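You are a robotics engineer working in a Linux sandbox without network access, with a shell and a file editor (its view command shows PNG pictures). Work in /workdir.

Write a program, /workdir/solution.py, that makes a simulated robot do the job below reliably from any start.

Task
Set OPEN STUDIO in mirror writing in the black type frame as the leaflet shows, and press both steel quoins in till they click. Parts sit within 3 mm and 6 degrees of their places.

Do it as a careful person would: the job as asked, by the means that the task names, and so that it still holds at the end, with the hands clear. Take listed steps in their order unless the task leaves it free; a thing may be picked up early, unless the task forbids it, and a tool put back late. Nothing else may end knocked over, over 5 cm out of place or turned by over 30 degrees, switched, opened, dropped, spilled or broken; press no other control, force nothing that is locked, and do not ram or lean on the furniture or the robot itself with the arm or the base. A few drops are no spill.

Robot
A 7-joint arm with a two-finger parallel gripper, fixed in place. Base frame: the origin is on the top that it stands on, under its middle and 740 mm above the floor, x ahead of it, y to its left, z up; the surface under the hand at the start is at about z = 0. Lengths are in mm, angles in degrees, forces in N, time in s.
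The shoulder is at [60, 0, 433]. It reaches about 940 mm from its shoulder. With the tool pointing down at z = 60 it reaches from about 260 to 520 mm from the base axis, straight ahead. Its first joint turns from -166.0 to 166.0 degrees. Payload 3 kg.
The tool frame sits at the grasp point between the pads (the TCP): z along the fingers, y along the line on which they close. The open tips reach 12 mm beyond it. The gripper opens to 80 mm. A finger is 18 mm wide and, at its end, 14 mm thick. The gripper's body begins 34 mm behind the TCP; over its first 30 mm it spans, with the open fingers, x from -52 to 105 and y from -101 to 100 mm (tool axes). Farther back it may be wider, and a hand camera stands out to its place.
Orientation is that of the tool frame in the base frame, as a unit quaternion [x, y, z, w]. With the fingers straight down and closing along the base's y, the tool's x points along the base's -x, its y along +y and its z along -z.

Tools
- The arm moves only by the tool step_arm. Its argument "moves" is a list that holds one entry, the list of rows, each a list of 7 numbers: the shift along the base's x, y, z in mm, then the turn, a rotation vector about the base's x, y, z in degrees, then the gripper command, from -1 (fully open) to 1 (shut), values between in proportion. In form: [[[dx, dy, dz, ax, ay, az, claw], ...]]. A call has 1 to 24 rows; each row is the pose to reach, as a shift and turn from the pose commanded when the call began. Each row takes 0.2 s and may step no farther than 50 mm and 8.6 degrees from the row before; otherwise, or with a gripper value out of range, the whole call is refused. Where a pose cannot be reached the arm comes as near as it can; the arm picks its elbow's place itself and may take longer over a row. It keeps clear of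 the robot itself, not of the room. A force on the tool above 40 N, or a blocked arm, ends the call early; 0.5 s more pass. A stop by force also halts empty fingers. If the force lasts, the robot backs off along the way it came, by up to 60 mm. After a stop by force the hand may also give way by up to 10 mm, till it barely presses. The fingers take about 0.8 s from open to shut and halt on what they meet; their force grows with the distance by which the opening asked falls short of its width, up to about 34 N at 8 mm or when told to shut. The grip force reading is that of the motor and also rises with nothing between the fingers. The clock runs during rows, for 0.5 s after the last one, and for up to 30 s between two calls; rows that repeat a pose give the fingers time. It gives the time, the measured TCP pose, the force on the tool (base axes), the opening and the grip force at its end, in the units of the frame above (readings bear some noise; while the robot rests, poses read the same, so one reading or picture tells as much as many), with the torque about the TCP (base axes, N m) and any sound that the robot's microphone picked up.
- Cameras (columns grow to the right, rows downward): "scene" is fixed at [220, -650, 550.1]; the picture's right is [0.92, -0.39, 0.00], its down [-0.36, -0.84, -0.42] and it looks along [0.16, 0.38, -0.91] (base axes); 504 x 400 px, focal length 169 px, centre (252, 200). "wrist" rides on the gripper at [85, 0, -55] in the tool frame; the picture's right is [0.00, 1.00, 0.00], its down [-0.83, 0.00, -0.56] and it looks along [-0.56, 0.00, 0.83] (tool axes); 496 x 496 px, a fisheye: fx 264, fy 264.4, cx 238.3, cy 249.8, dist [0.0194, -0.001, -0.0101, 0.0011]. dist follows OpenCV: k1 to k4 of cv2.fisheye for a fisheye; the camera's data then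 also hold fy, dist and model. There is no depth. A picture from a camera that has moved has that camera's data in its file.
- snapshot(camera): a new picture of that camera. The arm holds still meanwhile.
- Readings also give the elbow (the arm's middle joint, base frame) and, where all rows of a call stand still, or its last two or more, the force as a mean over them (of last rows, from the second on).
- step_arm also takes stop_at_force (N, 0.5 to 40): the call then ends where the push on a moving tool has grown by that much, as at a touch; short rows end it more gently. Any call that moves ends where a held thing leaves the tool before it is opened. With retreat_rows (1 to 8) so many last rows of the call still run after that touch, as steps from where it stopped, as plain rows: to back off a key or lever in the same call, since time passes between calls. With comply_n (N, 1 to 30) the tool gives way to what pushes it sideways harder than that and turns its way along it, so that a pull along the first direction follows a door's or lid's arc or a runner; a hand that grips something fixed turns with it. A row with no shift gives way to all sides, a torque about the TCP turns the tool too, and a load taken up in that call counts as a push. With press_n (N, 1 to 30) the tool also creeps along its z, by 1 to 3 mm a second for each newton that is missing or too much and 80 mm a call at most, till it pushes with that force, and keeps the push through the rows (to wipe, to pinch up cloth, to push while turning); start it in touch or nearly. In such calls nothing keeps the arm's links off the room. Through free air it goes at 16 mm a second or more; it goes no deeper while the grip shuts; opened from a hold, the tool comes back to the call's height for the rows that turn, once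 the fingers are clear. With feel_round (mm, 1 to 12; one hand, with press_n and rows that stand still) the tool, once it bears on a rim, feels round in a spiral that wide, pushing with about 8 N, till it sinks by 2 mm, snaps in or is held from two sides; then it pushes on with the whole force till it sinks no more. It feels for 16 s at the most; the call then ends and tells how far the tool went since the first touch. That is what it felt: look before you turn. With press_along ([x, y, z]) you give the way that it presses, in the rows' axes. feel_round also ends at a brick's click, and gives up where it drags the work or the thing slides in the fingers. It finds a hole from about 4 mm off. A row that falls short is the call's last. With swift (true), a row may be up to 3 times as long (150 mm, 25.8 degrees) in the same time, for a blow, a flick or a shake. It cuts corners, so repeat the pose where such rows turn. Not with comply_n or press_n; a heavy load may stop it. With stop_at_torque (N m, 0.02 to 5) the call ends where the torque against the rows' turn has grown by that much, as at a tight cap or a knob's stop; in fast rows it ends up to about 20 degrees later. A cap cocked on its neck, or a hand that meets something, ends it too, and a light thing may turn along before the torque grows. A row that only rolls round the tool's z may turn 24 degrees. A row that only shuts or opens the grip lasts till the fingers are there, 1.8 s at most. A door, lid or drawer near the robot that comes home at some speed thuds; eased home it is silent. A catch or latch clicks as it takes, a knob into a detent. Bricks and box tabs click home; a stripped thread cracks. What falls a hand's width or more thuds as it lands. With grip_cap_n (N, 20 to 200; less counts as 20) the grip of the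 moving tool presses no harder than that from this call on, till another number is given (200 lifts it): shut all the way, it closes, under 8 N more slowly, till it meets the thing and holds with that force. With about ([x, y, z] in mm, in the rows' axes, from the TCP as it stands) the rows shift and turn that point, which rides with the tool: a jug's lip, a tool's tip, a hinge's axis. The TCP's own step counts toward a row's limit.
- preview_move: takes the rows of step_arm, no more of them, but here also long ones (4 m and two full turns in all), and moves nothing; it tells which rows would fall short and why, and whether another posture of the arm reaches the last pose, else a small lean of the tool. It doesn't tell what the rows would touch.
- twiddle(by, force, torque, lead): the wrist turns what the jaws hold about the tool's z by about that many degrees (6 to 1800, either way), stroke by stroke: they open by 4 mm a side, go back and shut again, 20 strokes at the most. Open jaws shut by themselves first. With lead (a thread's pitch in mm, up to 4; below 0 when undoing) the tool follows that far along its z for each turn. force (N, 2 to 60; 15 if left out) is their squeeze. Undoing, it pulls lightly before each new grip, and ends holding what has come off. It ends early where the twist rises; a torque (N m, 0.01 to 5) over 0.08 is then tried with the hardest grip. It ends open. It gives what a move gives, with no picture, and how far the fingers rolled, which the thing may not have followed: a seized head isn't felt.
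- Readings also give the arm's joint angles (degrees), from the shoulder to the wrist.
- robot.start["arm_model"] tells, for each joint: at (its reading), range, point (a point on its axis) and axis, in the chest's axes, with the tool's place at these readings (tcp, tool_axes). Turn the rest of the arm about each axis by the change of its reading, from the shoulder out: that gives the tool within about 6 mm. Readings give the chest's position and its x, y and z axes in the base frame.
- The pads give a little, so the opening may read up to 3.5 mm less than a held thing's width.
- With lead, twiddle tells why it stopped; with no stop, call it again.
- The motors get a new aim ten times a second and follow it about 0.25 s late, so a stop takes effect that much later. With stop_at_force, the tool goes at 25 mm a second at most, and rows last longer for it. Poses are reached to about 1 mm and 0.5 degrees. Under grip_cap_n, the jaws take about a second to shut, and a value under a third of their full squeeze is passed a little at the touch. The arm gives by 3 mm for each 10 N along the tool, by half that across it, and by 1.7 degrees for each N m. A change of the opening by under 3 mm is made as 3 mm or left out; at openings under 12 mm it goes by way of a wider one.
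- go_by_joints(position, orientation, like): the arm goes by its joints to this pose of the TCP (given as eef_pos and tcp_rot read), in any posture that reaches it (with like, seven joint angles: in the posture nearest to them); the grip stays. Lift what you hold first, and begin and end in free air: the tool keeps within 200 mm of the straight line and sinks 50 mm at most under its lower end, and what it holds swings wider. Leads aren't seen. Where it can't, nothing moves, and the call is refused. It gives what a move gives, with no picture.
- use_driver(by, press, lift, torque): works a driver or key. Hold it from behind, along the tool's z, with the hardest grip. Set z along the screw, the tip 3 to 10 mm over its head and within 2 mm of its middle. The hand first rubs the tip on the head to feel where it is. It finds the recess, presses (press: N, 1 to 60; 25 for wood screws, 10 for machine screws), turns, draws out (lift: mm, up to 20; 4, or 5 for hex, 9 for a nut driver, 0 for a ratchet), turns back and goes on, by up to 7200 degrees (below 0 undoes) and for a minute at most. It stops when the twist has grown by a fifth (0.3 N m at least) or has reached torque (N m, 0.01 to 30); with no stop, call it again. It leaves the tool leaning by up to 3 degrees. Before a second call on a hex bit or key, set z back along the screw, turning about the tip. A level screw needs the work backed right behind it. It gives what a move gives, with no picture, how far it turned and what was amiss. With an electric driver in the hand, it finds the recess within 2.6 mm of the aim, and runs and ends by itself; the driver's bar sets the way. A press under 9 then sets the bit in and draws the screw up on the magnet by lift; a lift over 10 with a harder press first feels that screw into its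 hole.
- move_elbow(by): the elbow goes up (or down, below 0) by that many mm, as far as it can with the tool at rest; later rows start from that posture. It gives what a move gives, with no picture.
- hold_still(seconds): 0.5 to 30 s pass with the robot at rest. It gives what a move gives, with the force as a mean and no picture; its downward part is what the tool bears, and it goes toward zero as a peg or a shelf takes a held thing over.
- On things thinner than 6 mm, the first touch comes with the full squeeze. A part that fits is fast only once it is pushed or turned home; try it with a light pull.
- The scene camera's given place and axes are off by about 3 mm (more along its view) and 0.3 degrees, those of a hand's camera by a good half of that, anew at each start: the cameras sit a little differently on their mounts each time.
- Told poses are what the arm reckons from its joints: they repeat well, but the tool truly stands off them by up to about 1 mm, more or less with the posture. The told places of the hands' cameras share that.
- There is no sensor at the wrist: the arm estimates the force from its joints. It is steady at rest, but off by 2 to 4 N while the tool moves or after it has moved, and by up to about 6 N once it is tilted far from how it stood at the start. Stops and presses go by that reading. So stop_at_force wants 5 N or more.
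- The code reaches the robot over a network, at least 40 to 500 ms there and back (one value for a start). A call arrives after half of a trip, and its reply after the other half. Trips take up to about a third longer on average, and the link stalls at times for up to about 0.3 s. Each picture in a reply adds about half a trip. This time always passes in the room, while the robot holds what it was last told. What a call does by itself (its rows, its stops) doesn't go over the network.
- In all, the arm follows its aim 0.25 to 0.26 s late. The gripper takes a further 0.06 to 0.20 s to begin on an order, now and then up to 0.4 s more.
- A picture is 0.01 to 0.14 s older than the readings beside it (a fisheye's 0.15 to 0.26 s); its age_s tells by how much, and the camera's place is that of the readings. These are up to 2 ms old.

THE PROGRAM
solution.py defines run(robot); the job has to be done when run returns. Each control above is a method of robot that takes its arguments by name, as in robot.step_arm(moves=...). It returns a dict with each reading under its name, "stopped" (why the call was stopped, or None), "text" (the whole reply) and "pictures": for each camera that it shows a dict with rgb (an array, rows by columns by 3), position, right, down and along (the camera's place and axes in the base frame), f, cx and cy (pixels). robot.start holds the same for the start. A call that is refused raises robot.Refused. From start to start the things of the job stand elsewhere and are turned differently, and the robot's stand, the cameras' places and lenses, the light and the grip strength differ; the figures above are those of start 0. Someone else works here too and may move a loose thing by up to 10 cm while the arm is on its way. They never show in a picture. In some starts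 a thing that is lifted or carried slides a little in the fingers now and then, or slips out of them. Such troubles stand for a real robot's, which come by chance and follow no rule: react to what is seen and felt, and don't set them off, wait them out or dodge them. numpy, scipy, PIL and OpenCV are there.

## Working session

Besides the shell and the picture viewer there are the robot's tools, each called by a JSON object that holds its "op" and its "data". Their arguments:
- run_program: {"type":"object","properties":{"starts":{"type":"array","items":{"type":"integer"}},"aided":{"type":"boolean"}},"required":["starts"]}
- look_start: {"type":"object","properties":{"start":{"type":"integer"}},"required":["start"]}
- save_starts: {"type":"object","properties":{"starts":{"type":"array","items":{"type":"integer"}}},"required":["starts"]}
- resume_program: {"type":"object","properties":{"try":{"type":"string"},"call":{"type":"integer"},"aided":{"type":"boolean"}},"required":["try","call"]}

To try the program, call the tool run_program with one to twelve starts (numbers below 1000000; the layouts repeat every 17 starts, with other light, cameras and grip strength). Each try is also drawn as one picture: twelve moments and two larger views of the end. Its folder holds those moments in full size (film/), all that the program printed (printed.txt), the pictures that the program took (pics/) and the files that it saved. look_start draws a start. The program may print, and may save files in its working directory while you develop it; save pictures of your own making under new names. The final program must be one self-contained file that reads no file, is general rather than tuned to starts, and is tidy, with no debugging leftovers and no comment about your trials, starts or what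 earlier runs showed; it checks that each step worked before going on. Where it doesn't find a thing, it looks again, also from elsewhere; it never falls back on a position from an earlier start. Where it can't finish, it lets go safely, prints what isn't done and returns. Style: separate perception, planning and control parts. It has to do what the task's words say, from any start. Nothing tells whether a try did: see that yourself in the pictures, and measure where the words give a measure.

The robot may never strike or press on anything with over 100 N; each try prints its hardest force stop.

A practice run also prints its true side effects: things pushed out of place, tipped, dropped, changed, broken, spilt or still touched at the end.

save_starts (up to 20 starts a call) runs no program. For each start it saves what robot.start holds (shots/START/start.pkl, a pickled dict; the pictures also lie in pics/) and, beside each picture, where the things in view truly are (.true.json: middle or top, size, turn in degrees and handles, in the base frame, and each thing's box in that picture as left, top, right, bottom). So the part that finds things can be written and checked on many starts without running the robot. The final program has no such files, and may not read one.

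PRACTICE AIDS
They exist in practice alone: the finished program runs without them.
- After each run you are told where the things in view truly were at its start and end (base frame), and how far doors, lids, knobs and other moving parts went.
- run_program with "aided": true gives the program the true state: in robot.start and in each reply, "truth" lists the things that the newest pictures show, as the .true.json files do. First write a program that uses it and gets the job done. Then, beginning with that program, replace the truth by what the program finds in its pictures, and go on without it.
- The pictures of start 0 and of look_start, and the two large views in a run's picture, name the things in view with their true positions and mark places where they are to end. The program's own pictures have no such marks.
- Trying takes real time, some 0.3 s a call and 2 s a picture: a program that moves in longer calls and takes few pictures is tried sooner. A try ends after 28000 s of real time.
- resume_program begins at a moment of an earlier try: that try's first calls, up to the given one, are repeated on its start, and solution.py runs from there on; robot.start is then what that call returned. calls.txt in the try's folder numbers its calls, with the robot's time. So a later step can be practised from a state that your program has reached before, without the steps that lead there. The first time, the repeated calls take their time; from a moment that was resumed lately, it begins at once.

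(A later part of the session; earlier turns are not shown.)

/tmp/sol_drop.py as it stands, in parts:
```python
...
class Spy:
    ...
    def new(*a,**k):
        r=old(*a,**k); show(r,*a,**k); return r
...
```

{"op": "run_program", "data": {"starts": [830,831,832,833,834,835,836,837,838,839,840,841]}}

```text
start 830: the program ran to its end; ended at 834 s after 555 calls; force stops 0; side effects: none; picture: runs/068_start830/film.png
truly, at the start (base frame, mm): type frame middle [98.0, 534.0, 9.0], turned 44.0 degrees; leaf block middle [-25.0, 421.0, 17.0], turned 45.0 degrees; letter o block middle [-81.0, 364.0, 17.0], turned 44.0 degrees; letter p block middle [-6.0, 317.0, 17.0], turned 0.0 degrees; letter e block middle [-81.0, 477.0, 17.0], turned 49.0 degrees; letter n block middle [-138.0, 421.0, 17.0], turned 40.0 degrees; leaf block middle [290.0, 615.0, 17.0], turned 45.0 degrees; letter s block middle [32.0, 364.0, 17.0], turned 49.0 degrees; letter t block middle [-138.0, 308.0, 17.0], turned 41.0 degrees; letter u block middle [423.0, 629.0, 12.0], turned -67.0 degrees; letter d block middle [-194.0, 364.0, 17.0], turned 46.0 degrees; letter i block middle [-81.0, 251.0, 17.0], turned 40.0 degrees; letter o block middle [404.0, 730.0, 17.0], turned 163.0 degrees; narrow spacer bar middle [290.0, 707.0, 13.0], turned 45.0 degrees; wide spacer bar middle [255.0, 742.0, 13.0], turned 45.0 degrees; spring quoin middle [177.0, 742.0, 14.0], turned 45.0 degrees
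truly, at the end (base frame, mm): type frame middle [97.0, 535.0, 9.0], turned 44.0 degrees; leaf block middle [114.0, 617.0, 15.0], turned 44.0 degrees; letter o block middle [94.0, 598.0, 15.0], turned 44.0 degrees; letter p block middle [73.0, 578.0, 15.0], turned 44.0 degrees; letter e block middle [56.0, 562.0, 15.0], turned 44.0 degrees; letter n block middle [37.0, 543.0, 15.0], turned 44.0 degrees; leaf block middle [16.0, 523.0, 15.0], turned 44.0 degrees; letter s block middle [150.0, 576.0, 15.0], turned 44.0 degrees; letter t block middle [131.0, 558.0, 15.0], turned 44.0 degrees; letter u block middle [112.0, 540.0, 15.0], turned 44.0 degrees; letter d block middle [90.0, 519.0, 15.0], turned 44.0 degrees; letter i block middle [74.0, 504.0, 15.0], turned 44.0 degrees; letter o block middle [58.0, 488.0, 15.0], turned -136.0 degrees; narrow spacer bar middle [83.0, 550.0, 11.0], turned 44.0 degrees; wide spacer bar middle [122.0, 509.0, 11.0], turned 44.0 degrees; spring quoin middle [165.0, 521.0, 12.0], turned 43.0 degrees
OPEN STUDIO is set and both quoins have clicked.

start 831: the program ran to its end; ended at 930 s after 582 calls; force stops 1, the hardest at 40 N; side effects: none; picture: runs/068_start831/film.png
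truly, at the start (base frame, mm): type frame middle [330.0, -83.0, 9.0], turned -88.0 degrees; leaf block middle [315.0, 120.0, 17.0], turned -90.0 degrees; letter o block middle [315.0, 200.0, 17.0], turned -91.0 degrees; letter p block middle [242.0, 234.0, 17.0], turned -79.0 degrees; letter e block middle [395.0, 120.0, 17.0], turned -86.0 degrees; letter n block middle [395.0, 200.0, 17.0], turned -95.0 degrees; leaf block middle [230.0, -240.0, 17.0], turned -90.0 degrees; letter s block middle [235.0, 120.0, 17.0], turned -86.0 degrees; letter t block middle [315.0, 280.0, 17.0], turned -94.0 degrees; letter u block middle [149.0, -314.0, 12.0], turned 75.0 degrees; letter d block middle [395.0, 280.0, 17.0], turned -89.0 degrees; letter i block middle [253.0, 184.0, 17.0], turned 131.0 degrees; letter o block middle [252.0, -422.0, 17.0], turned -158.0 degrees; narrow spacer bar middle [295.0, -305.0, 13.0], turned -90.0 degrees; wide spacer bar middle [345.0, -305.0, 13.0], turned -90.0 degrees; spring quoin middle [400.0, -250.0, 14.0], turned -90.0 degrees
truly, at the end (base frame, mm): type frame middle [330.0, -83.0, 9.0], turned -88.0 degrees; leaf block middle [380.0, -150.0, 15.0], turned -88.0 degrees; letter o block middle [379.0, -123.0, 15.0], turned -88.0 degrees; letter p block middle [378.0, -94.0, 15.0], turned -88.0 degrees; letter e block middle [377.0, -71.0, 15.0], turned -88.0 degrees; letter n block middle [376.0, -43.0, 15.0], turned -88.0 degrees; leaf block middle [375.0, -14.0, 15.0], turned -88.0 degrees; letter s block middle [326.0, -150.0, 15.0], turned -88.0 degrees; letter t block middle [325.0, -124.0, 15.0], turned -88.0 degrees; letter u block middle [324.0, -98.0, 15.0], turned -88.0 degrees; letter d block middle [323.0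, -68.0, 15.0], turned -88.0 degrees; letter i block middle [322.0, -46.0, 15.0], turned 92.0 degrees; letter o block middle [322.0, -22.0, 15.0], turned -88.0 degrees; narrow spacer bar middle [351.0, -82.0, 11.0], turned -88.0 degrees; wide spacer bar middle [295.0, -84.0, 11.0], turned -88.0 degrees; spring quoin middle [275.0, -124.0, 12.0], turned -87.0 degrees
Trying again, as the fingers met something beside the U part.
Trying again, as the fingers met something beside the U part.
OPEN STUDIO is set and both quoins have clicked.

start 832: the program ran to its end; ended at 838 s after 580 calls; force stops 0; side effects: none; picture: runs/068_start832/film.png
truly, at the start (base frame, mm): type frame middle [525.0, -119.0, 9.0], turned 108.0 degrees; leaf block middle [421.0, 25.0, 17.0], turned -45.0 degrees; letter o block middle [364.0, 81.0, 17.0], turned -46.0 degrees; letter p block middle [308.0, 25.0, 17.0], turned -49.0 degrees; letter e block middle [477.0, 81.0, 17.0], turned -41.0 degrees; letter n block middle [421.0, 138.0, 17.0], turned -50.0 degrees; leaf block middle [615.0, -290.0, 17.0], turned -45.0 degrees; letter s block middle [364.0, -32.0, 17.0], turned -41.0 degrees; letter t block middle [308.0, 138.0, 17.0], turned -49.0 degrees; letter u block middle [564.0, -445.0, 12.0], turned -150.0 degrees; letter d block middle [364.0, 194.0, 17.0], turned -44.0 degrees; letter i block middle [240.0, 59.0, 17.0], turned -165.0 degrees; letter o block middle [692.0, -327.0, 17.0], turned -130.0 degrees; narrow spacer bar middle [707.0, -290.0, 13.0], turned -45.0 degrees; wide spacer bar middle [742.0, -255.0, 13.0], turned -45.0 degrees; spring quoin middle [742.0, -177.0, 14.0], turned -45.0 degrees
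truly, at the end (base frame, mm): type frame middle [524.0, -119.0, 9.0], turned 108.0 degrees; leaf block middle [458.0, -68.0, 15.0], turned -72.0 degrees; letter o block middle [466.0, -94.0, 15.0], turned -72.0 degrees; letter p block middle [475.0, -122.0, 15.0], turned 108.0 degrees; letter e block middle [482.0, -144.0, 15.0], turned 108.0 degrees; letter n block middle [490.0, -170.0, 15.0], turned 108.0 degrees; leaf block middle [499.0, -198.0, 15.0], turned -72.0 degrees; letter s block middle [510.0, -54.0, 15.0], turned 108.0 degrees; letter t block middle [518.0, -79.0, 15.0], turned 108.0 degrees; letter u block middle [526.0, -104.0, 15.0], turned 108.0 degrees; letter d block middle [535.0, -132.0, 15.0], turned 108.0 degrees; letter i block middle [542.0, -153.0, 15.0], turned 108.0 degrees; letter o block middle [549.0, -176.0, 15.0], turned -72.0 degrees; narrow spacer bar middle [504.0, -125.0, 11.0], turned -72.0 degrees; wide spacer bar middle [558.0, -108.0, 11.0], turned -72.0 degrees; spring quoin middle [566.0, -65.0, 12.0], turned -72.0 degrees
OPEN STUDIO is set and both quoins have clicked.

start 833: the program ran to its end; ended at 963 s after 635 calls; force stops 0; side effects: none; picture: runs/068_start833/film.png
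truly, at the start (base frame, mm): type frame middle [311.0, -456.0, 9.0], turned -89.0 degrees; leaf block middle [321.0, -280.0, 17.0], turned -90.0 degrees; letter o block middle [321.0, -200.0, 17.0], turned -91.0 degrees; letter p block middle [241.0, -201.0, 17.0], turned -94.0 degrees; letter e block middle [401.0, -280.0, 17.0], turned -86.0 degrees; letter n block middle [401.0, -200.0, 17.0], turned -95.0 degrees; leaf block middle [230.0, -640.0, 17.0], turned -90.0 degrees; letter s block middle [241.0, -281.0, 17.0], turned -86.0 degrees; letter t block middle [321.0, -120.0, 17.0], turned -94.0 degrees; letter u block middle [105.0, -710.0, 12.0], turned 114.0 degrees; letter d block middle [401.0, -120.0, 17.0], turned -89.0 degrees; letter i block middle [165.0, -210.0, 12.0], turned 157.0 degrees; letter o block middle [230.0, -760.0, 17.0], turned -91.0 degrees; narrow spacer bar middle [295.0, -705.0, 13.0], turned -90.0 degrees; wide spacer bar middle [345.0, -705.0, 13.0], turned -90.0 degrees; spring quoin middle [400.0, -650.0, 14.0], turned -90.0 degrees
truly, at the end (base frame, mm): type frame middle [312.0, -456.0, 9.0], turned -89.0 degrees; leaf block middle [361.0, -524.0, 15.0], turned -89.0 degrees; letter o block middle [360.0, -497.0, 15.0], turned -89.0 degrees; letter p block middle [360.0, -468.0, 15.0], turned -89.0 degrees; letter e block middle [359.0, -444.0, 15.0], turned -89.0 degrees; letter n block middle [359.0, -417.0, 15.0], turned -89.0 degrees; leaf block middle [358.0, -388.0, 15.0], turned -89.0 degrees; letter s block middle [307.0, -522.0, 15.0], turned -89.0 degrees; letter t block middle [306.0, -496.0, 15.0], turned -89.0 degrees; letter u block middle [306.0, -470.0, 15.0], turned -89.0 degrees; letter d block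 middle [305.0, -440.0, 15.0], turned -89.0 degrees; letter i block middle [305.0, -418.0, 15.0], turned 91.0 degrees; letter o block middle [305.0, -394.0, 15.0], turned -89.0 degrees; narrow spacer bar middle [333.0, -455.0, 11.0], turned -89.0 degrees; wide spacer bar middle [277.0, -457.0, 11.0], turned -89.0 degrees; spring quoin middle [256.0, -496.0, 12.0], turned -90.0 degrees
Trying again, as the quoin part slipped out.
OPEN STUDIO is set and both quoins have clicked.

start 834: the program ran to its end; ended at 841 s after 534 calls; force stops 0; side effects: none; picture: runs/068_start834/film.png
truly, at the start (base frame, mm): type frame middle [457.0, 306.0, 9.0], turned 61.0 degrees; leaf block middle [280.0, 315.0, 17.0], turned 0.0 degrees; letter o block middle [200.0, 315.0, 17.0], turned -1.0 degrees; letter p block middle [200.0, 235.0, 17.0], turned -4.0 degrees; letter e block middle [280.0, 395.0, 17.0], turned 4.0 degrees; letter n block middle [200.0, 395.0, 17.0], turned -5.0 degrees; leaf block middle [643.0, 233.0, 17.0], turned 1.0 degrees; letter s block middle [280.0, 235.0, 17.0], turned 4.0 degrees; letter t block middle [120.0, 315.0, 17.0], turned -4.0 degrees; letter u block middle [703.0, 234.0, 17.0], turned 2.0 degrees; letter d block middle [120.0, 395.0, 17.0], turned 1.0 degrees; letter i block middle [96.0, 254.0, 17.0], turned 55.0 degrees; letter o block middle [743.0, 142.0, 12.0], turned 101.0 degrees; narrow spacer bar middle [706.0, 299.0, 13.0], turned 1.0 degrees; wide spacer bar middle [705.0, 349.0, 13.0], turned 1.0 degrees; spring quoin middle [649.0, 403.0, 14.0], turned 1.0 degrees
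truly, at the end (base frame, mm): type frame middle [456.0, 306.0, 9.0], turned 61.0 degrees; leaf block middle [448.0, 389.0, 15.0], turned 61.0 degrees; letter o block middle [435.0, 366.0, 15.0], turned 61.0 degrees; letter p block middle [421.0, 340.0, 15.0], turned 61.0 degrees; letter e block middle [409.0, 320.0, 15.0], turned 61.0 degrees; letter n block middle [396.0, 296.0, 15.0], turned 61.0 degrees; leaf block middle [382.0, 271.0, 15.0], turned 61.0 degrees; letter s block middle [494.0, 361.0, 15.0], turned 61.0 degrees; letter t block middle [481.0, 338.0, 15.0], turned 61.0 degrees; letter u block middle [468.0, 315.0, 15.0], turned 61.0 degrees; letter d block middle [454.0, 289.0, 15.0], turned 61.0 degrees; letter i block middle [443.0, 270.0, 15.0], turned -119.0 degrees; letter o block middle [432.0, 249.0, 15.0], turned 61.0 degrees; narrow spacer bar middle [438.0, 316.0, 11.0], turned 61.0 degrees; wide spacer bar middle [487.0, 288.0, 11.0], turned 61.0 degrees; spring quoin middle [525.0, 313.0, 12.0], turned 61.0 degrees
OPEN STUDIO is set and both quoins have clicked.

start 835: the program ran to its end; ended at 780 s after 527 calls; force stops 0; side effects: none; picture: runs/068_start835/film.png
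truly, at the start (base frame, mm): type frame middle [449.0, 274.0, 9.0], turned 97.0 degrees; leaf block middle [289.0, 322.0, 17.0], turned -3.0 degrees; letter o block middle [209.0, 326.0, 17.0], turned -4.0 degrees; letter p block middle [206.0, 246.0, 17.0], turned -6.0 degrees; letter e block middle [292.0, 402.0, 17.0], turned 1.0 degrees; letter n block middle [212.0, 406.0, 17.0], turned -7.0 degrees; leaf block middle [640.0, 221.0, 17.0], turned 2.0 degrees; letter s block middle [286.0, 243.0, 17.0], turned 2.0 degrees; letter t block middle [129.0, 329.0, 17.0], turned -7.0 degrees; letter u block middle [813.0, 248.0, 17.0], turned 43.0 degrees; letter d block middle [133.0, 409.0, 17.0], turned -1.0 degrees; letter i block middle [148.0, 260.0, 17.0], turned 144.0 degrees; letter o block middle [725.0, 127.0, 12.0], turned 70.0 degrees; narrow spacer bar middle [703.0, 288.0, 13.0], turned 2.0 degrees; wide spacer bar middle [701.0, 338.0, 13.0], turned 2.0 degrees; spring quoin middle [644.0, 391.0, 14.0], turned 2.0 degrees
truly, at the end (base frame, mm): type frame middle [447.0, 274.0, 9.0], turned 97.0 degrees; leaf block middle [391.0, 337.0, 15.0], turned -83.0 degrees; letter o block middle [395.0, 310.0, 15.0], turned -83.0 degrees; letter p block middle [398.0, 281.0, 15.0], turned 97.0 degrees; letter e block middle [401.0, 258.0, 15.0], turned 97.0 degrees; letter n block middle [404.0, 230.0, 15.0], turned 97.0 degrees; leaf block middle [408.0, 202.0, 15.0], turned 97.0 degrees; letter s block middle [445.0, 341.0, 15.0], turned 97.0 degrees; letter t block middle [448.0, 315.0, 15.0], turned 97.0 degrees; letter u block middle [452.0, 289.0, 15.0], turned 97.0 degrees; letter d block middle [455.0, 260.0, 15.0], turned 97.0 degrees;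 letter i block middle [458.0, 237.0, 15.0], turned 97.0 degrees; letter o block middle [461.0, 214.0, 15.0], turned 97.0 degrees; narrow spacer bar middle [427.0, 272.0, 11.0], turned 97.0 degrees; wide spacer bar middle [482.0, 279.0, 11.0], turned -83.0 degrees; spring quoin middle [499.0, 320.0, 12.0], turned -83.0 degrees
OPEN STUDIO is set and both quoins have clicked.

start 836: the program ran to its end; ended at 743 s after 498 calls; force stops 1, the hardest at 40 N; side effects: none; picture: runs/068_start836/film.png
truly, at the start (base frame, mm): type frame middle [355.0, -54.0, 9.0], turned -92.0 degrees; leaf block middle [328.0, 117.0, 17.0], turned -89.0 degrees; letter o block middle [326.0, 197.0, 17.0], turned -90.0 degrees; letter p block middle [246.0, 195.0, 17.0], turned -92.0 degrees; letter e block middle [408.0, 119.0, 17.0], turned -85.0 degrees; letter n block middle [406.0, 199.0, 17.0], turned -93.0 degrees; leaf block middle [217.0, -242.0, 17.0], turned -87.0 degrees; letter s block middle [248.0, 115.0, 17.0], turned -85.0 degrees; letter t block middle [324.0, 277.0, 17.0], turned -93.0 degrees; letter u block middle [221.0, -302.0, 17.0], turned -86.0 degrees; letter d block middle [404.0, 279.0, 17.0], turned -87.0 degrees; letter i block middle [212.0, 293.0, 17.0], turned -178.0 degrees; letter o block middle [243.0, -357.0, 17.0], turned -16.0 degrees; narrow spacer bar middle [286.0, -304.0, 13.0], turned -87.0 degrees; wide spacer bar middle [336.0, -301.0, 13.0], turned -87.0 degrees; spring quoin middle [388.0, -243.0, 14.0], turned -87.0 degrees
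truly, at the end (base frame, mm): type frame middle [356.0, -54.0, 9.0], turned -92.0 degrees; leaf block middle [401.0, -124.0, 15.0], turned -92.0 degrees; letter o block middle [402.0, -97.0, 15.0], turned -92.0 degrees; letter p block middle [403.0, -68.0, 15.0], turned -92.0 degrees; letter e block middle [404.0, -44.0, 15.0], turned -92.0 degrees; letter n block middle [405.0, -17.0, 15.0], turned -92.0 degrees; leaf block middle [406.0, 12.0, 15.0], turned -92.0 degrees; letter s block middle [347.0, -120.0, 15.0], turned -92.0 degrees; letter t block middle [348.0, -94.0, 15.0], turned -92.0 degrees; letter u block middle [349.0, -68.0, 15.0], turned -92.0 degrees; letter d block middle [350.0, -38.0, 15.0], turned -92.0 degrees; letter i block middle [351.0, -16.0, 15.0], turned 88.0 degrees; letter o block middle [351.0, 8.0, 15.0], turned 88.0 degrees; narrow spacer bar middle [377.0, -54.0, 11.0], turned -92.0 degrees; wide spacer bar middle [320.0, -53.0, 11.0], turned -92.0 degrees; spring quoin middle [298.0, -91.0, 12.0], turned -92.0 degrees
OPEN STUDIO is set and both quoins have clicked.

start 837: the program ran to its end; ended at 834 s after 539 calls; force stops 0; side effects: none; picture: runs/068_start837/film.png
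truly, at the start (base frame, mm): type frame middle [338.0, -458.0, 9.0], turned 166.0 degrees; leaf block middle [315.0, -280.0, 17.0], turned -90.0 degrees; letter o block middle [315.0, -200.0, 17.0], turned -91.0 degrees; letter p block middle [235.0, -200.0, 17.0], turned -94.0 degrees; letter e block middle [395.0, -280.0, 17.0], turned -86.0 degrees; letter n block middle [395.0, -200.0, 17.0], turned -95.0 degrees; leaf block middle [230.0, -640.0, 17.0], turned -90.0 degrees; letter s block middle [235.0, -280.0, 17.0], turned -86.0 degrees; letter t block middle [315.0, -120.0, 17.0], turned -94.0 degrees; letter u block middle [221.0, -741.0, 17.0], turned 82.0 degrees; letter d block middle [395.0, -120.0, 17.0], turned -89.0 degrees; letter i block middle [224.0, -151.0, 17.0], turned 178.0 degrees; letter o block middle [69.0, -723.0, 12.0], turned 174.0 degrees; narrow spacer bar middle [295.0, -705.0, 13.0], turned -90.0 degrees; wide spacer bar middle [345.0, -705.0, 13.0], turned -90.0 degrees; spring quoin middle [400.0, -650.0, 14.0], turned -90.0 degrees
truly, at the end (base frame, mm): type frame middle [338.0, -459.0, 9.0], turned 165.0 degrees; leaf block middle [259.0, -488.0, 15.0], turned 165.0 degrees; letter o block middle [285.0, -495.0, 15.0], turned 165.0 degrees; letter p block middle [313.0, -502.0, 15.0], turned 165.0 degrees; letter e block middle [336.0, -508.0, 15.0], turned 165.0 degrees; letter n block middle [363.0, -516.0, 15.0], turned 165.0 degrees; leaf block middle [390.0, -523.0, 15.0], turned -15.0 degrees; letter s block middle [275.0, -436.0, 15.0], turned 165.0 degrees; letter t block middle [300.0, -443.0, 15.0], turned 165.0 degrees; letter u block middle [326.0, -450.0, 15.0], turned 165.0 degrees; letter d block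 middle [355.0, -457.0, 15.0], turned 165.0 degrees; letter i block middle [376.0, -463.0, 15.0], turned 165.0 degrees; letter o block middle [399.0, -469.0, 15.0], turned 165.0 degrees; narrow spacer bar middle [333.0, -480.0, 11.0], turned -15.0 degrees; wide spacer bar middle [347.0, -425.0, 11.0], turned -15.0 degrees; spring quoin middle [314.0, -395.0, 12.0], turned -15.0 degrees
OPEN STUDIO is set and both quoins have clicked.

start 838: the program ran to its end; ended at 1104 s after 577 calls; force stops 0; side effects: none; picture: runs/068_start838/film.png
truly, at the start (base frame, mm): type frame middle [366.0, -448.0, 9.0], turned -87.0 degrees; leaf block middle [315.0, -280.0, 17.0], turned -90.0 degrees; letter o block middle [315.0, -200.0, 17.0], turned -91.0 degrees; letter p block middle [235.0, -200.0, 17.0], turned -94.0 degrees; letter e block middle [395.0, -280.0, 17.0], turned -86.0 degrees; letter n block middle [395.0, -200.0, 17.0], turned -95.0 degrees; leaf block middle [232.0, -647.0, 17.0], turned -89.0 degrees; letter s block middle [235.0, -280.0, 17.0], turned -86.0 degrees; letter t block middle [315.0, -120.0, 17.0], turned -94.0 degrees; letter u block middle [234.0, -707.0, 17.0], turned -88.0 degrees; letter d block middle [395.0, -120.0, 17.0], turned -89.0 degrees; letter i block middle [215.0, -154.0, 17.0], turned 53.0 degrees; letter o block middle [145.0, -747.0, 12.0], turned -86.0 degrees; narrow spacer bar middle [299.0, -710.0, 13.0], turned -89.0 degrees; wide spacer bar middle [349.0, -709.0, 13.0], turned -89.0 degrees; spring quoin middle [402.0, -652.0, 14.0], turned -89.0 degrees
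truly, at the end (base frame, mm): type frame middle [367.0, -448.0, 9.0], turned -87.0 degrees; leaf block middle [419.0, -514.0, 15.0], turned -87.0 degrees; letter o block middle [417.0, -487.0, 15.0], turned -87.0 degrees; letter p block middle [416.0, -458.0, 15.0], turned -87.0 degrees; letter e block middle [414.0, -435.0, 15.0], turned -87.0 degrees; letter n block middle [413.0, -407.0, 15.0], turned -87.0 degrees; leaf block middle [412.0, -379.0, 15.0], turned -87.0 degrees; letter s block middle [365.0, -515.0, 15.0], turned -87.0 degrees; letter t block middle [363.0, -489.0, 15.0], turned -87.0 degrees; letter u block middle [362.0, -463.0, 15.0], turned -87.0 degrees; letter d block middle [360.0, -433.0, 15.0], turned -87.0 degrees; letter i block middle [359.0, -411.0, 15.0], turned 93.0 degrees; letter o block middle [358.0, -388.0, 15.0], turned -87.0 degrees; narrow spacer bar middle [388.0, -448.0, 11.0], turned -87.0 degrees; wide spacer bar middle [332.0, -450.0, 11.0], turned -87.0 degrees; spring quoin middle [313.0, -490.0, 12.0], turned -87.0 degrees
Trying again, as the O part slipped out.
Trying again, as the quoin part met something in the frame.
OPEN STUDIO is set and both quoins have clicked.

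start 839: the program ran to its end; ended at 950 s after 591 calls; force stops 0; side effects: none; picture: runs/068_start839/film.png
truly, at the start (base frame, mm): type frame middle [473.0, 308.0, 9.0], turned -79.0 degrees; leaf block middle [289.0, 330.0, 17.0], turned 3.0 degrees; letter o block middle [209.0, 325.0, 17.0], turned 2.0 degrees; letter p block middle [178.0, 265.0, 17.0], turned -15.0 degrees; letter e block middle [285.0, 409.0, 17.0], turned 7.0 degrees; letter n block middle [205.0, 405.0, 17.0], turned -2.0 degrees; leaf block middle [640.0, 230.0, 17.0], turned 0.0 degrees; letter s block middle [293.0, 250.0, 17.0], turned 7.0 degrees; letter t block middle [129.0, 321.0, 17.0], turned -1.0 degrees; letter u block middle [700.0, 230.0, 17.0], turned 1.0 degrees; letter d block middle [125.0, 401.0, 17.0], turned 4.0 degrees; letter i block middle [108.0, 233.0, 17.0], turned -81.0 degrees; letter o block middle [728.0, 120.0, 12.0], turned 72.0 degrees; narrow spacer bar middle [705.0, 295.0, 13.0], turned 0.0 degrees; wide spacer bar middle [705.0, 345.0, 13.0], turned 0.0 degrees; spring quoin middle [650.0, 400.0, 14.0], turned 0.0 degrees
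truly, at the end (base frame, mm): type frame middle [473.0, 308.0, 9.0], turned -79.0 degrees; leaf block middle [533.0, 250.0, 15.0], turned -79.0 degrees; letter o block middle [528.0, 276.0, 15.0], turned -79.0 degrees; letter p block middle [522.0, 305.0, 15.0], turned -79.0 degrees; letter e block middle [518.0, 328.0, 15.0], turned -79.0 degrees; letter n block middle [513.0, 355.0, 15.0], turned -79.0 degrees; leaf block middle [508.0, 383.0, 15.0], turned 101.0 degrees; letter s block middle [479.0, 242.0, 15.0], turned -79.0 degrees; letter t block middle [475.0, 267.0, 15.0], turned -79.0 degrees; letter u block middle [470.0, 293.0, 15.0], turned -79.0 degrees; letter d block middle [464.0, 323.0, 15.0], turned -79.0 degrees; letter i block middle [460.0, 345.0, 15.0], turned 101.0 degrees; letter o block middle [456.0, 368.0, 15.0], turned 101.0 degrees; narrow spacer bar middle [494.0, 311.0, 11.0], turned 101.0 degrees; wide spacer bar middle [439.0, 301.0, 11.0], turned 101.0 degrees; spring quoin middle [425.0, 260.0, 12.0], turned -79.0 degrees
Trying again, as the leaf part was not where it had been.
OPEN STUDIO is set and both quoins have clicked.

start 840: the program ran to its end; ended at 930 s after 546 calls; force stops 0; side effects: none; picture: runs/068_start840/film.png
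truly, at the start (base frame, mm): type frame middle [462.0, 342.0, 9.0], turned 0.0 degrees; leaf block middle [280.0, 315.0, 17.0], turned 0.0 degrees; letter o block middle [200.0, 315.0, 17.0], turned -1.0 degrees; letter p block middle [228.0, 251.0, 17.0], turned 40.0 degrees; letter e block middle [280.0, 395.0, 17.0], turned 4.0 degrees; letter n block middle [200.0, 395.0, 17.0], turned -5.0 degrees; leaf block middle [640.0, 230.0, 17.0], turned 0.0 degrees; letter s block middle [280.0, 235.0, 17.0], turned 4.0 degrees; letter t block middle [120.0, 315.0, 17.0], turned -4.0 degrees; letter u block middle [700.0, 230.0, 17.0], turned 1.0 degrees; letter d block middle [120.0, 395.0, 17.0], turned 1.0 degrees; letter i block middle [120.0, 235.0, 17.0], turned -5.0 degrees; letter o block middle [747.0, 134.0, 12.0], turned 112.0 degrees; narrow spacer bar middle [705.0, 295.0, 13.0], turned 0.0 degrees; wide spacer bar middle [705.0, 345.0, 13.0], turned 0.0 degrees; spring quoin middle [650.0, 400.0, 14.0], turned 0.0 degrees
truly, at the end (base frame, mm): type frame middle [462.0, 342.0, 9.0], turned 1.0 degrees; leaf block middle [530.0, 391.0, 15.0], turned 1.0 degrees; letter o block middle [503.0, 391.0, 15.0], turned 1.0 degrees; letter p block middle [474.0, 390.0, 15.0], turned 1.0 degrees; letter e block middle [450.0, 390.0, 15.0], turned 1.0 degrees; letter n block middle [423.0, 390.0, 15.0], turned 1.0 degrees; leaf block middle [395.0, 390.0, 15.0], turned 1.0 degrees; letter s block middle [528.0, 337.0, 15.0], turned 1.0 degrees; letter t block middle [502.0, 337.0, 15.0], turned 1.0 degrees; letter u block middle [476.0, 336.0, 15.0], turned 1.0 degrees; letter d block middle [446.0, 336.0, 15.0], turned 1.0 degrees; letter i block middle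 [424.0, 336.0, 15.0], turned 1.0 degrees; letter o block middle [400.0, 336.0, 15.0], turned -179.0 degrees; narrow spacer bar middle [461.0, 363.0, 11.0], turned 1.0 degrees; wide spacer bar middle [461.0, 307.0, 11.0], turned 1.0 degrees; spring quoin middle [501.0, 286.0, 12.0], turned 0.0 degrees
Trying again, as the E part was not where it had been.
OPEN STUDIO is set and both quoins have clicked.

start 841: the program ran to its end; ended at 886 s after 554 calls; force stops 2, the hardest at 40 N; side effects: none; picture: runs/068_start841/film.png
truly, at the start (base frame, mm): type frame middle [333.0, -152.0, 9.0], turned -87.0 degrees; leaf block middle [316.0, 12.0, 17.0], turned -94.0 degrees; letter o block middle [322.0, 92.0, 17.0], turned -95.0 degrees; letter p block middle [231.0, 120.0, 17.0], turned 75.0 degrees; letter e block middle [396.0, 6.0, 17.0], turned -90.0 degrees; letter n block middle [402.0, 86.0, 17.0], turned -99.0 degrees; leaf block middle [230.0, -340.0, 17.0], turned -90.0 degrees; letter s block middle [237.0, 17.0, 17.0], turned -90.0 degrees; letter t block middle [328.0, 171.0, 17.0], turned -98.0 degrees; letter u block middle [104.0, -406.0, 12.0], turned -141.0 degrees; letter d block middle [407.0, 166.0, 17.0], turned -93.0 degrees; letter i block middle [271.0, 178.0, 17.0], turned -87.0 degrees; letter o block middle [254.0, -523.0, 17.0], turned -51.0 degrees; narrow spacer bar middle [295.0, -405.0, 13.0], turned -90.0 degrees; wide spacer bar middle [345.0, -405.0, 13.0], turned -90.0 degrees; spring quoin middle [400.0, -350.0, 14.0], turned -90.0 degrees
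truly, at the end (base frame, mm): type frame middle [334.0, -152.0, 9.0], turned -87.0 degrees; leaf block middle [385.0, -218.0, 15.0], turned -87.0 degrees; letter o block middle [384.0, -191.0, 15.0], turned -87.0 degrees; letter p block middle [383.0, -162.0, 15.0], turned -87.0 degrees; letter e block middle [381.0, -138.0, 15.0], turned -87.0 degrees; letter n block middle [380.0, -111.0, 15.0], turned -87.0 degrees; leaf block middle [378.0, -83.0, 15.0], turned -87.0 degrees; letter s block middle [331.0, -218.0, 15.0], turned -87.0 degrees; letter t block middle [330.0, -193.0, 15.0], turned -87.0 degrees; letter u block middle [329.0, -166.0, 15.0], turned -87.0 degrees; letter d block middle [327.0, -136.0, 15.0], turned -87.0 degrees; letter i block middle [326.0, -114.0, 15.0], turned -87.0 degrees; letter o block middle [325.0, -91.0, 15.0], turned -87.0 degrees; narrow spacer bar middle [355.0, -152.0, 11.0], turned -87.0 degrees; wide spacer bar middle [299.0, -154.0, 11.0], turned -87.0 degrees; spring quoin middle [280.0, -194.0, 12.0], turned -87.0 degrees
Trying again, as the N part was not where it had been.
OPEN STUDIO is set and both quoins have clicked.
```

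```bash
cd /workdir && cmp solution.py final_068.py && echo same && wc -l solution.py && ls -d runs/068_* && ls runs/068_start833 && ls runs/068_start833/film
```

```text
same
2414 solution.py
runs/068_start830
runs/068_start831
runs/068_start832
runs/068_start833
runs/068_start834
runs/068_start835
runs/068_start836
runs/068_start837
runs/068_start838
runs/068_start839
runs/068_start840
runs/068_start841
calls.txt
film
film.png
pics
printed.txt
solution.py
00_0s.png
01_46s.png
02_93s.png
03_137s.png
04_190s.png
05_238s.png
06_330s.png
07_410s.png
08_564s.png
09_778s.png
10_864s.png
11_963s.png
```

View /workdir/runs/068_start833/film.png

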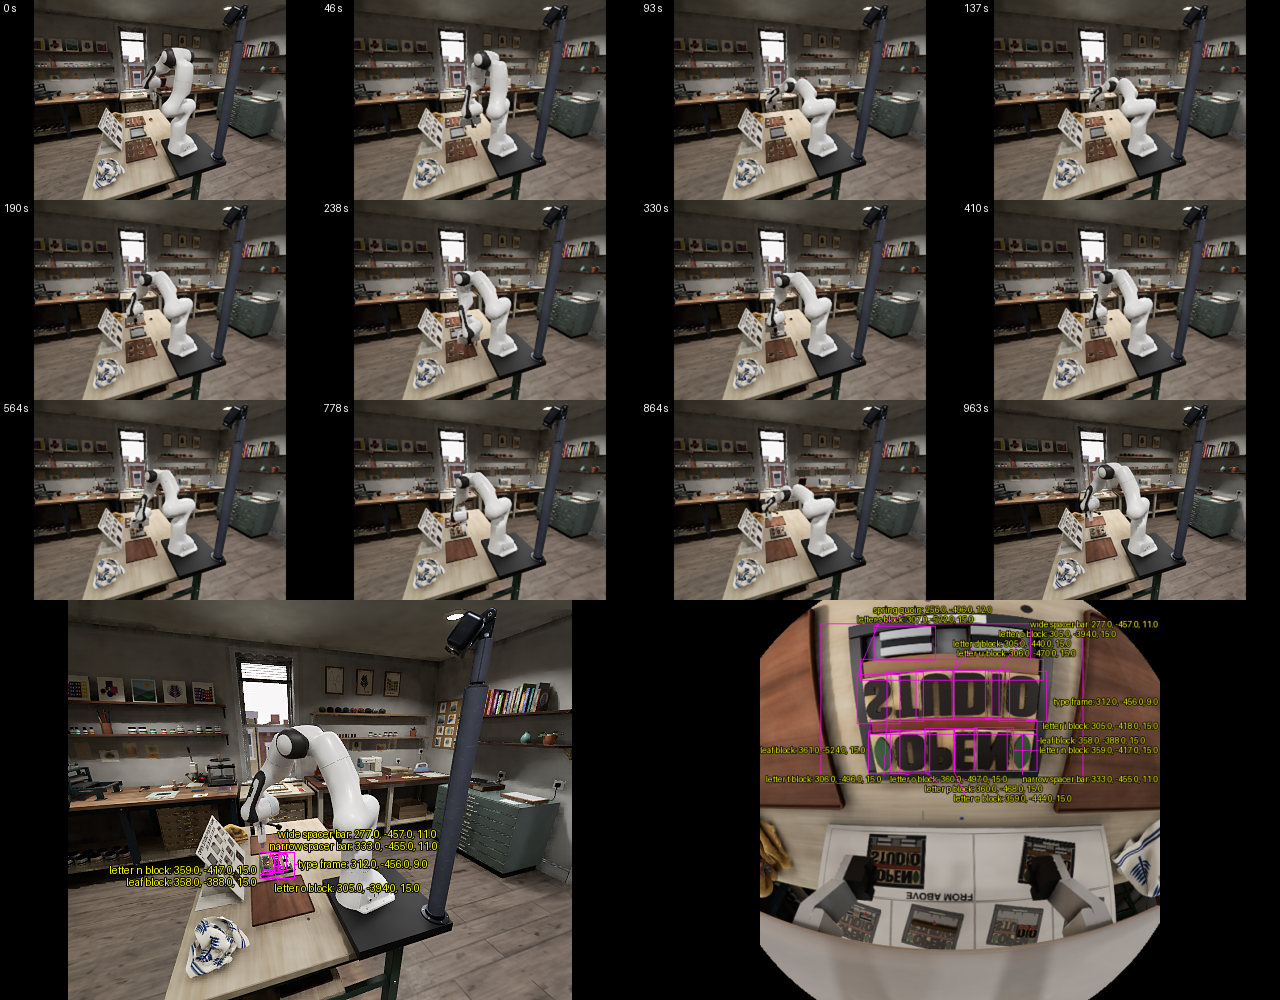

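```bash
cd /workdir && for s in 830 831 832 833 834 835 836 837 838 839 840 841; do echo "=== $s"; cat runs/068_start$s/printed.txt | cut -c1-200 | tail -25; done
```

```text
=== 830
OPEN STUDIO is set and both quoins have clicked.
=== 831
Trying again, as the fingers met something beside the U part.
Trying again, as the fingers met something beside the U part.
OPEN STUDIO is set and both quoins have clicked.
=== 832
OPEN STUDIO is set and both quoins have clicked.
=== 833
Trying again, as the quoin part slipped out.
OPEN STUDIO is set and both quoins have clicked.
=== 834
OPEN STUDIO is set and both quoins have clicked.
=== 835
OPEN STUDIO is set and both quoins have clicked.
=== 836
OPEN STUDIO is set and both quoins have clicked.
=== 837
OPEN STUDIO is set and both quoins have clicked.
=== 838
Trying again, as the O part slipped out.
Trying again, as the quoin part met something in the frame.
OPEN STUDIO is set and both quoins have clicked.
=== 839
Trying again, as the leaf part was not where it had been.
OPEN STUDIO is set and both quoins have clicked.
=== 840
Trying again, as the E part was not where it had been.
OPEN STUDIO is set and both quoins have clicked.
=== 841
Trying again, as the N part was not where it had been.
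OPEN STUDIO is set and both quoins have clicked.
```

```bash
cd /workdir && head -5 runs/068_start831/calls.txt | cut -c1-300; for s in 830 831 832 833 834 835 836 837 838 839 840 841; do echo "=== $s: $(wc -l < runs/068_start$s/calls.txt) calls; clicks: $(grep -ci click runs/068_start$s/calls.txt)"; ls runs/068_start$s/pics | grep png | tail -2; done
python3 - <<'E'
from PIL import Image, ImageDraw
import glob
W=Image.new('RGB',(4*496,3*330))
for i,s in enumerate(range(830,842)):
    f=sorted(glob.glob(f'runs/068_start{s}/pics/*wrist.png'))[-1]
    im=Image.open(f).convert('RGB').crop((0,0,496,330))
    ImageDraw.Draw(im).text((5,5),str(s),fill=(255,255,0))
    W.paste(im,((i%4)*496,(i//4)*330))
W.save('/workdir/ends_068.png')
E
```

```text
1 1.2 s step_arm
2 1.6 s preview_move
3 3.6 s step_arm
4 3.8 s snapshot
5 5.2 s preview_move
=== 830: 555 calls; clicks: 0
599_wrist.png
603_wrist.png
=== 831: 582 calls; clicks: 0
627_wrist.png
632_wrist.png
=== 832: 580 calls; clicks: 0
625_wrist.png
629_wrist.png
=== 833: 635 calls; clicks: 0
680_wrist.png
686_wrist.png
=== 834: 534 calls; clicks: 0
579_wrist.png
583_wrist.png
=== 835: 527 calls; clicks: 0
571_wrist.png
575_wrist.png
=== 836: 498 calls; clicks: 0
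542_wrist.png
546_wrist.png
=== 837: 539 calls; clicks: 0
582_wrist.png
586_wrist.png
=== 838: 577 calls; clicks: 0
626_wrist.png
630_wrist.png
=== 839: 591 calls; clicks: 0
637_wrist.png
642_wrist.png
=== 840: 546 calls; clicks: 0
592_wrist.png
597_wrist.png
=== 841: 554 calls; clicks: 0
600_wrist.png
604_wrist.png
```

View /workdir/ends_068.png

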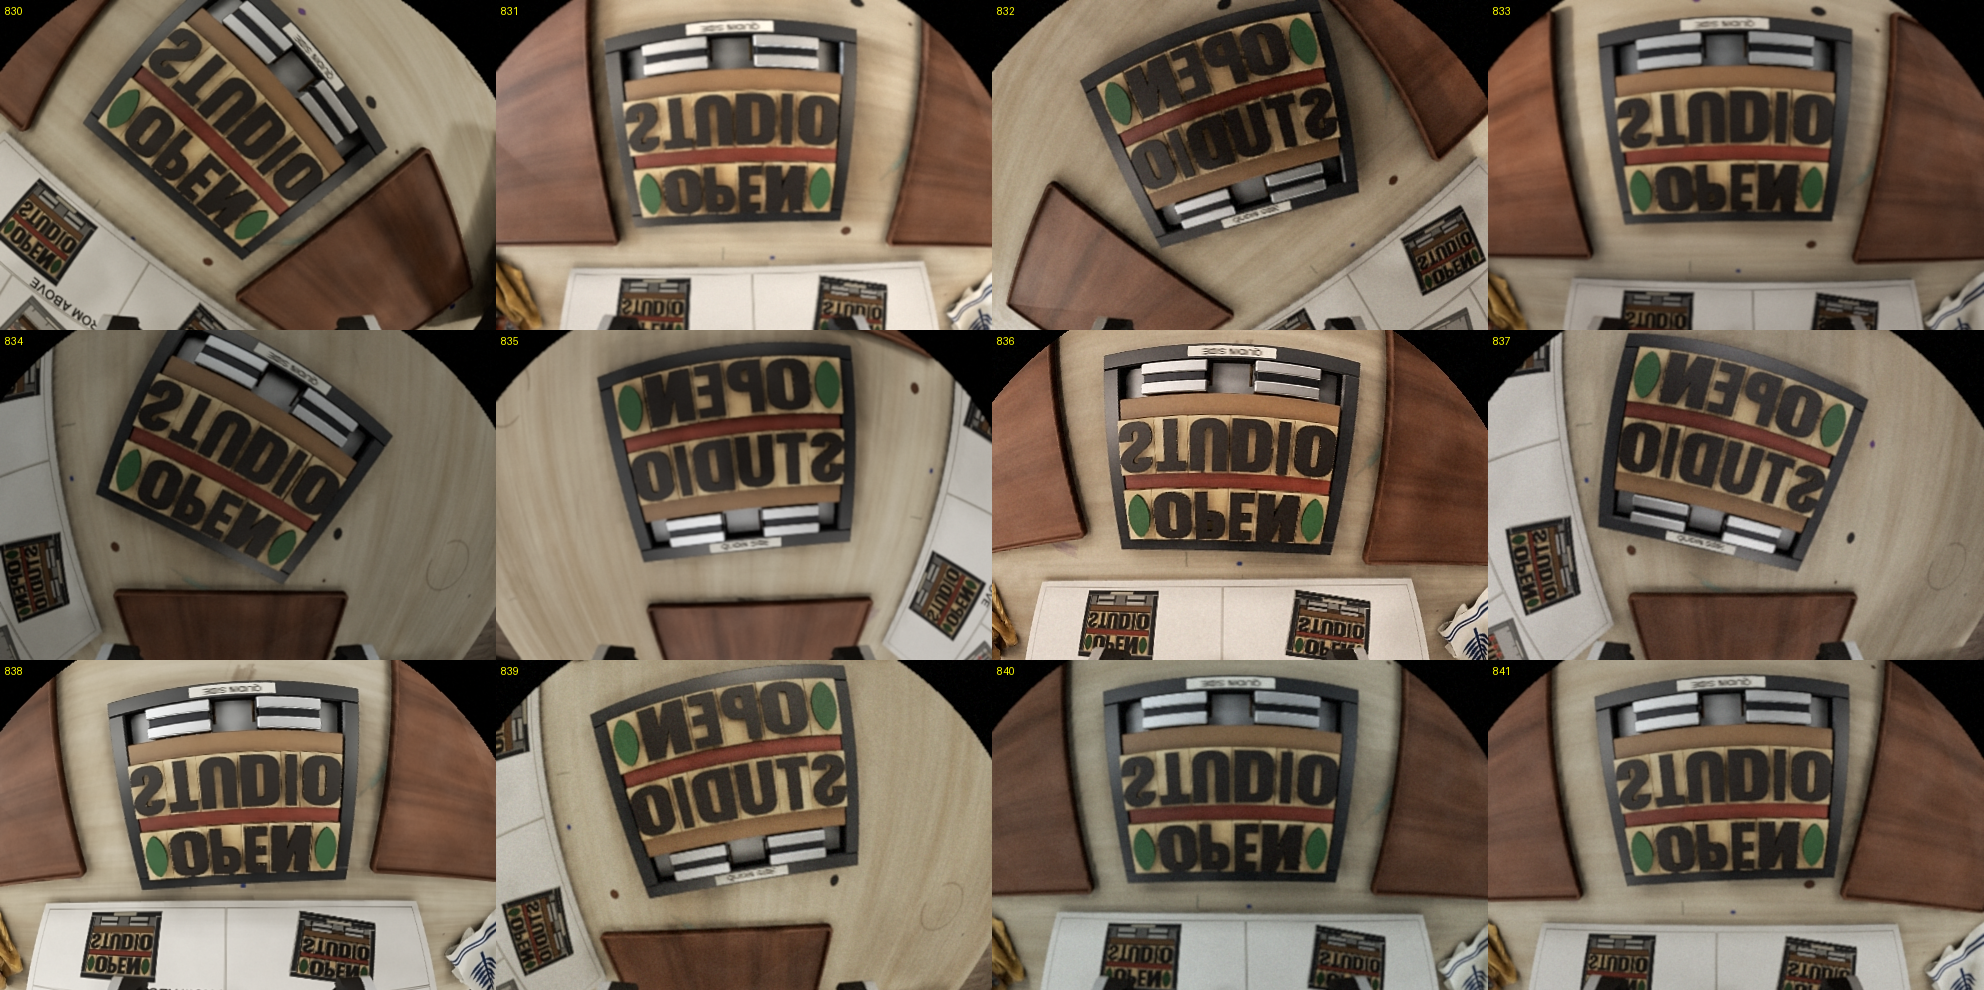

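```bash
cd /workdir && grep -n -i "click" solution.py | cut -c1-220; echo; grep -n -i -E "open\(|np\.load|imread|pickle|truth|\.save\(|imwrite" solution.py | cut -c1-200; echo; grep -n -i -E "force|stop" runs/068_start831/calls.txt runs/068_start836/calls.txt runs/068_start841/calls.txt | cut -c1-220 | head -60
```

```text
1801:        self.clicked, self.pose = False, None
1810:        self.clicked |= any(sound in str(reply.get("heard")) for sound in ("snap", "click"))
2246:            elif not (self.lower(pose) or arm.clicked) and arm.pose[2, 3] > poses[-1][2, 3] + 3:
2279:        """Press a quoin down with the shut fingers, harder each time, until it clicks. A
2292:            if not arm.clicked:
2297:        if not arm.clicked:
2299:            raise Trouble("the quoin did not click")
2373:                place.steps, self.arm.clicked = place.steps + 1, False
2380:                place.locked |= self.arm.clicked
2414:          "OPEN STUDIO is set and both quoins have clicked.")
```

```bash
cd /workdir && sed -n 2270,2414p solution.py
```

```text
                                                    stop_at_force=GUARD):
                arm.move(end, step=0.7, stop_at_force=6)
            part.pose = make_pose(-back * max(0.0, distance(begun, arm.pose) - 2)) @ part.pose
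            arm.move(make_pose(2 * back) @ arm.aim)
        self.rise(HOVER)
        self.verify(part)
        return True

    def press_in(self, part, place):
        """Press a quoin down with the shut fingers, harder each time, until it clicks. A
        further try is made with the hand turned another way."""
        arm = self.arm
        arm.set_opening(0)
        for top in islice(presses(self.bench, part, arm.pose), place.pushed, None):
            if self.travel(raised(top, NEAR), raised(top, -10)):
                break
        else:
            raise Trouble("there is no room to press the quoin")
        place.pushed += 1
        way = unit(top[:3, 2] - (0, 0, 1))   # the arm gives most along the tool; this pushes plumb
        arm.move(raised(top, 4), step=4, stop_at_force=GUARD)
        for press in PRESSES:
            if not arm.clicked:
                arm.move(make_pose(24 * way) @ top, **press)
                arm.move(raised(top, 4), step=4)
        self.rise(HOVER)
        self.verify(part)
        if not arm.clicked:
            place.steps += STEPS_PER_PLACE // 3
            raise Trouble("the quoin did not click")

    def make_room(self):
        """Pinch a rail and slide the frame to where the hand has room. Gives False if there is
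        no such place."""
        arm, bench = self.arm, self.bench
        for start, end in islice(slides(bench, self.places), 8):
            arm.set_opening(RAIL_OPENING)
            if self.travel(raised(start, HOVER), start, end):
                break
        else:
            return False
        before = bench.frame
        self.inspect_frame()
        start, end = (bench.frame @ inverse(before) @ pose for pose in (start, end))
        arm.move(raised(start, NEAR), step=10)
        if arm.move(start, step=4, stop_at_force=GUARD):
            arm.set_opening(0)
            if abs(arm.opening - RAIL_WIDTH) < 4:
                pinched = arm.pose
                arm.move(end, step=3, stop_at_force=2 * GUARD)
                bench.move_frame(make_pose((*(arm.pose - pinched)[:2, 3], 0)) @ bench.frame)
            arm.set_opening(RAIL_OPENING)
        self.rise(HOVER)
        self.inspect_frame()
        return True

    # ---- the sequence ----

    def fetch(self, part, place):
        """Take a part for its place; failing that, bring it nearer to where that can be done."""
        bench = self.bench
        if not (self.take(part, lambda: direct_grips(bench, part, place, self.arm.pose))
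                or self.move_to_tray(part, place)
                or any(self.push_home(part, place, axis)
                       for axis in shoving_axes(bench, part, place))):
            self.look_again(part)
            if part in bench.parts:   # it may lie askew, which a closer look will show
                bench.forget(part)
            raise Trouble(f"the {part.kind} part cannot be reached")

    def advance(self, place):
        """Take the next step toward filling a place."""
        bench = self.bench
        if self.held:
            if self.held.kind != place.kind:
                self.put_aside()
            elif on_its_side(place.kind, self.grip.width):
                self.turn_over()
            elif self.grip.closing != setting_axis(place.kind) or not self.land(place):
                self.held.failed += (self.grip.hold,)
                self.put_aside(place)
                self.search_at(bench.frame[:3, 3], bench.wanted())
            return
        if cramped(bench, self.places, bench.frame) and self.make_room():
            return
        part = part_for(bench, place, self.places)
        if part is None or place.kind in bench.missing():
            self.find(place.kind)
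        elif place.kind == QUOIN and is_home(bench, part, place):
            self.press_in(part, place)
        elif not (lined_up(bench, part, place) and self.push_home(part, place)):
            place.pushed = 0
            if not any(map(self.move_to_tray, in_the_way(bench, part, place, self.places))):
                self.fetch(part, place)

    def open_places(self):
        return [place for place in self.places if not is_done(self.bench, place)]

    def set_forme(self):
        """Fill the places in their order, and look the whole frame over at the end."""
        for _ in range(3):
            while self.open_places():
                place = self.open_places()[0]
                place.steps, self.arm.clicked = place.steps + 1, False
                try:
                    self.advance(place)
                except Missing:
                    raise
                except Trouble as trouble:
                    print(f"Trying again, as {trouble}.")
                place.locked |= self.arm.clicked
                seat(self.bench, place)
                if is_done(self.bench, place):
                    self.bench.snags = Boxes()
                elif place.steps > STEPS_PER_PLACE:
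                    raise Trouble(f"the {place.kind} part could not be set")
            self.arm.set_opening(FULL_OPENING)
            self.search_at(self.bench.frame[:3, 3], [])
            if not self.open_places():
                return

    def withdraw(self):
        """Put down what the hand still holds and lift it clear."""
        if self.held:
            try:
                self.put_aside()
            except Trouble:
                if self.held:
                    self.lower(raised(self.arm.aim, -self.arm.aim[2, 3]))
                    self.arm.set_opening(self.grip.width + RELEASE)
                    self.held = None
        self.rise(max(0.0, SEARCH_HEIGHT - self.arm.pose[2, 3]))


def run(robot):
    job = Job(robot)
    try:
        job.survey()
        job.set_forme()
    except (Trouble, robot.Refused) as trouble:
        print(f"Stopped: {trouble}.")
    job.withdraw()
    undone = job.open_places() if job.bench else job.places
    print("Not done: " + ", ".join(place.kind for place in undone) if undone else
          "OPEN STUDIO is set and both quoins have clicked.")
```

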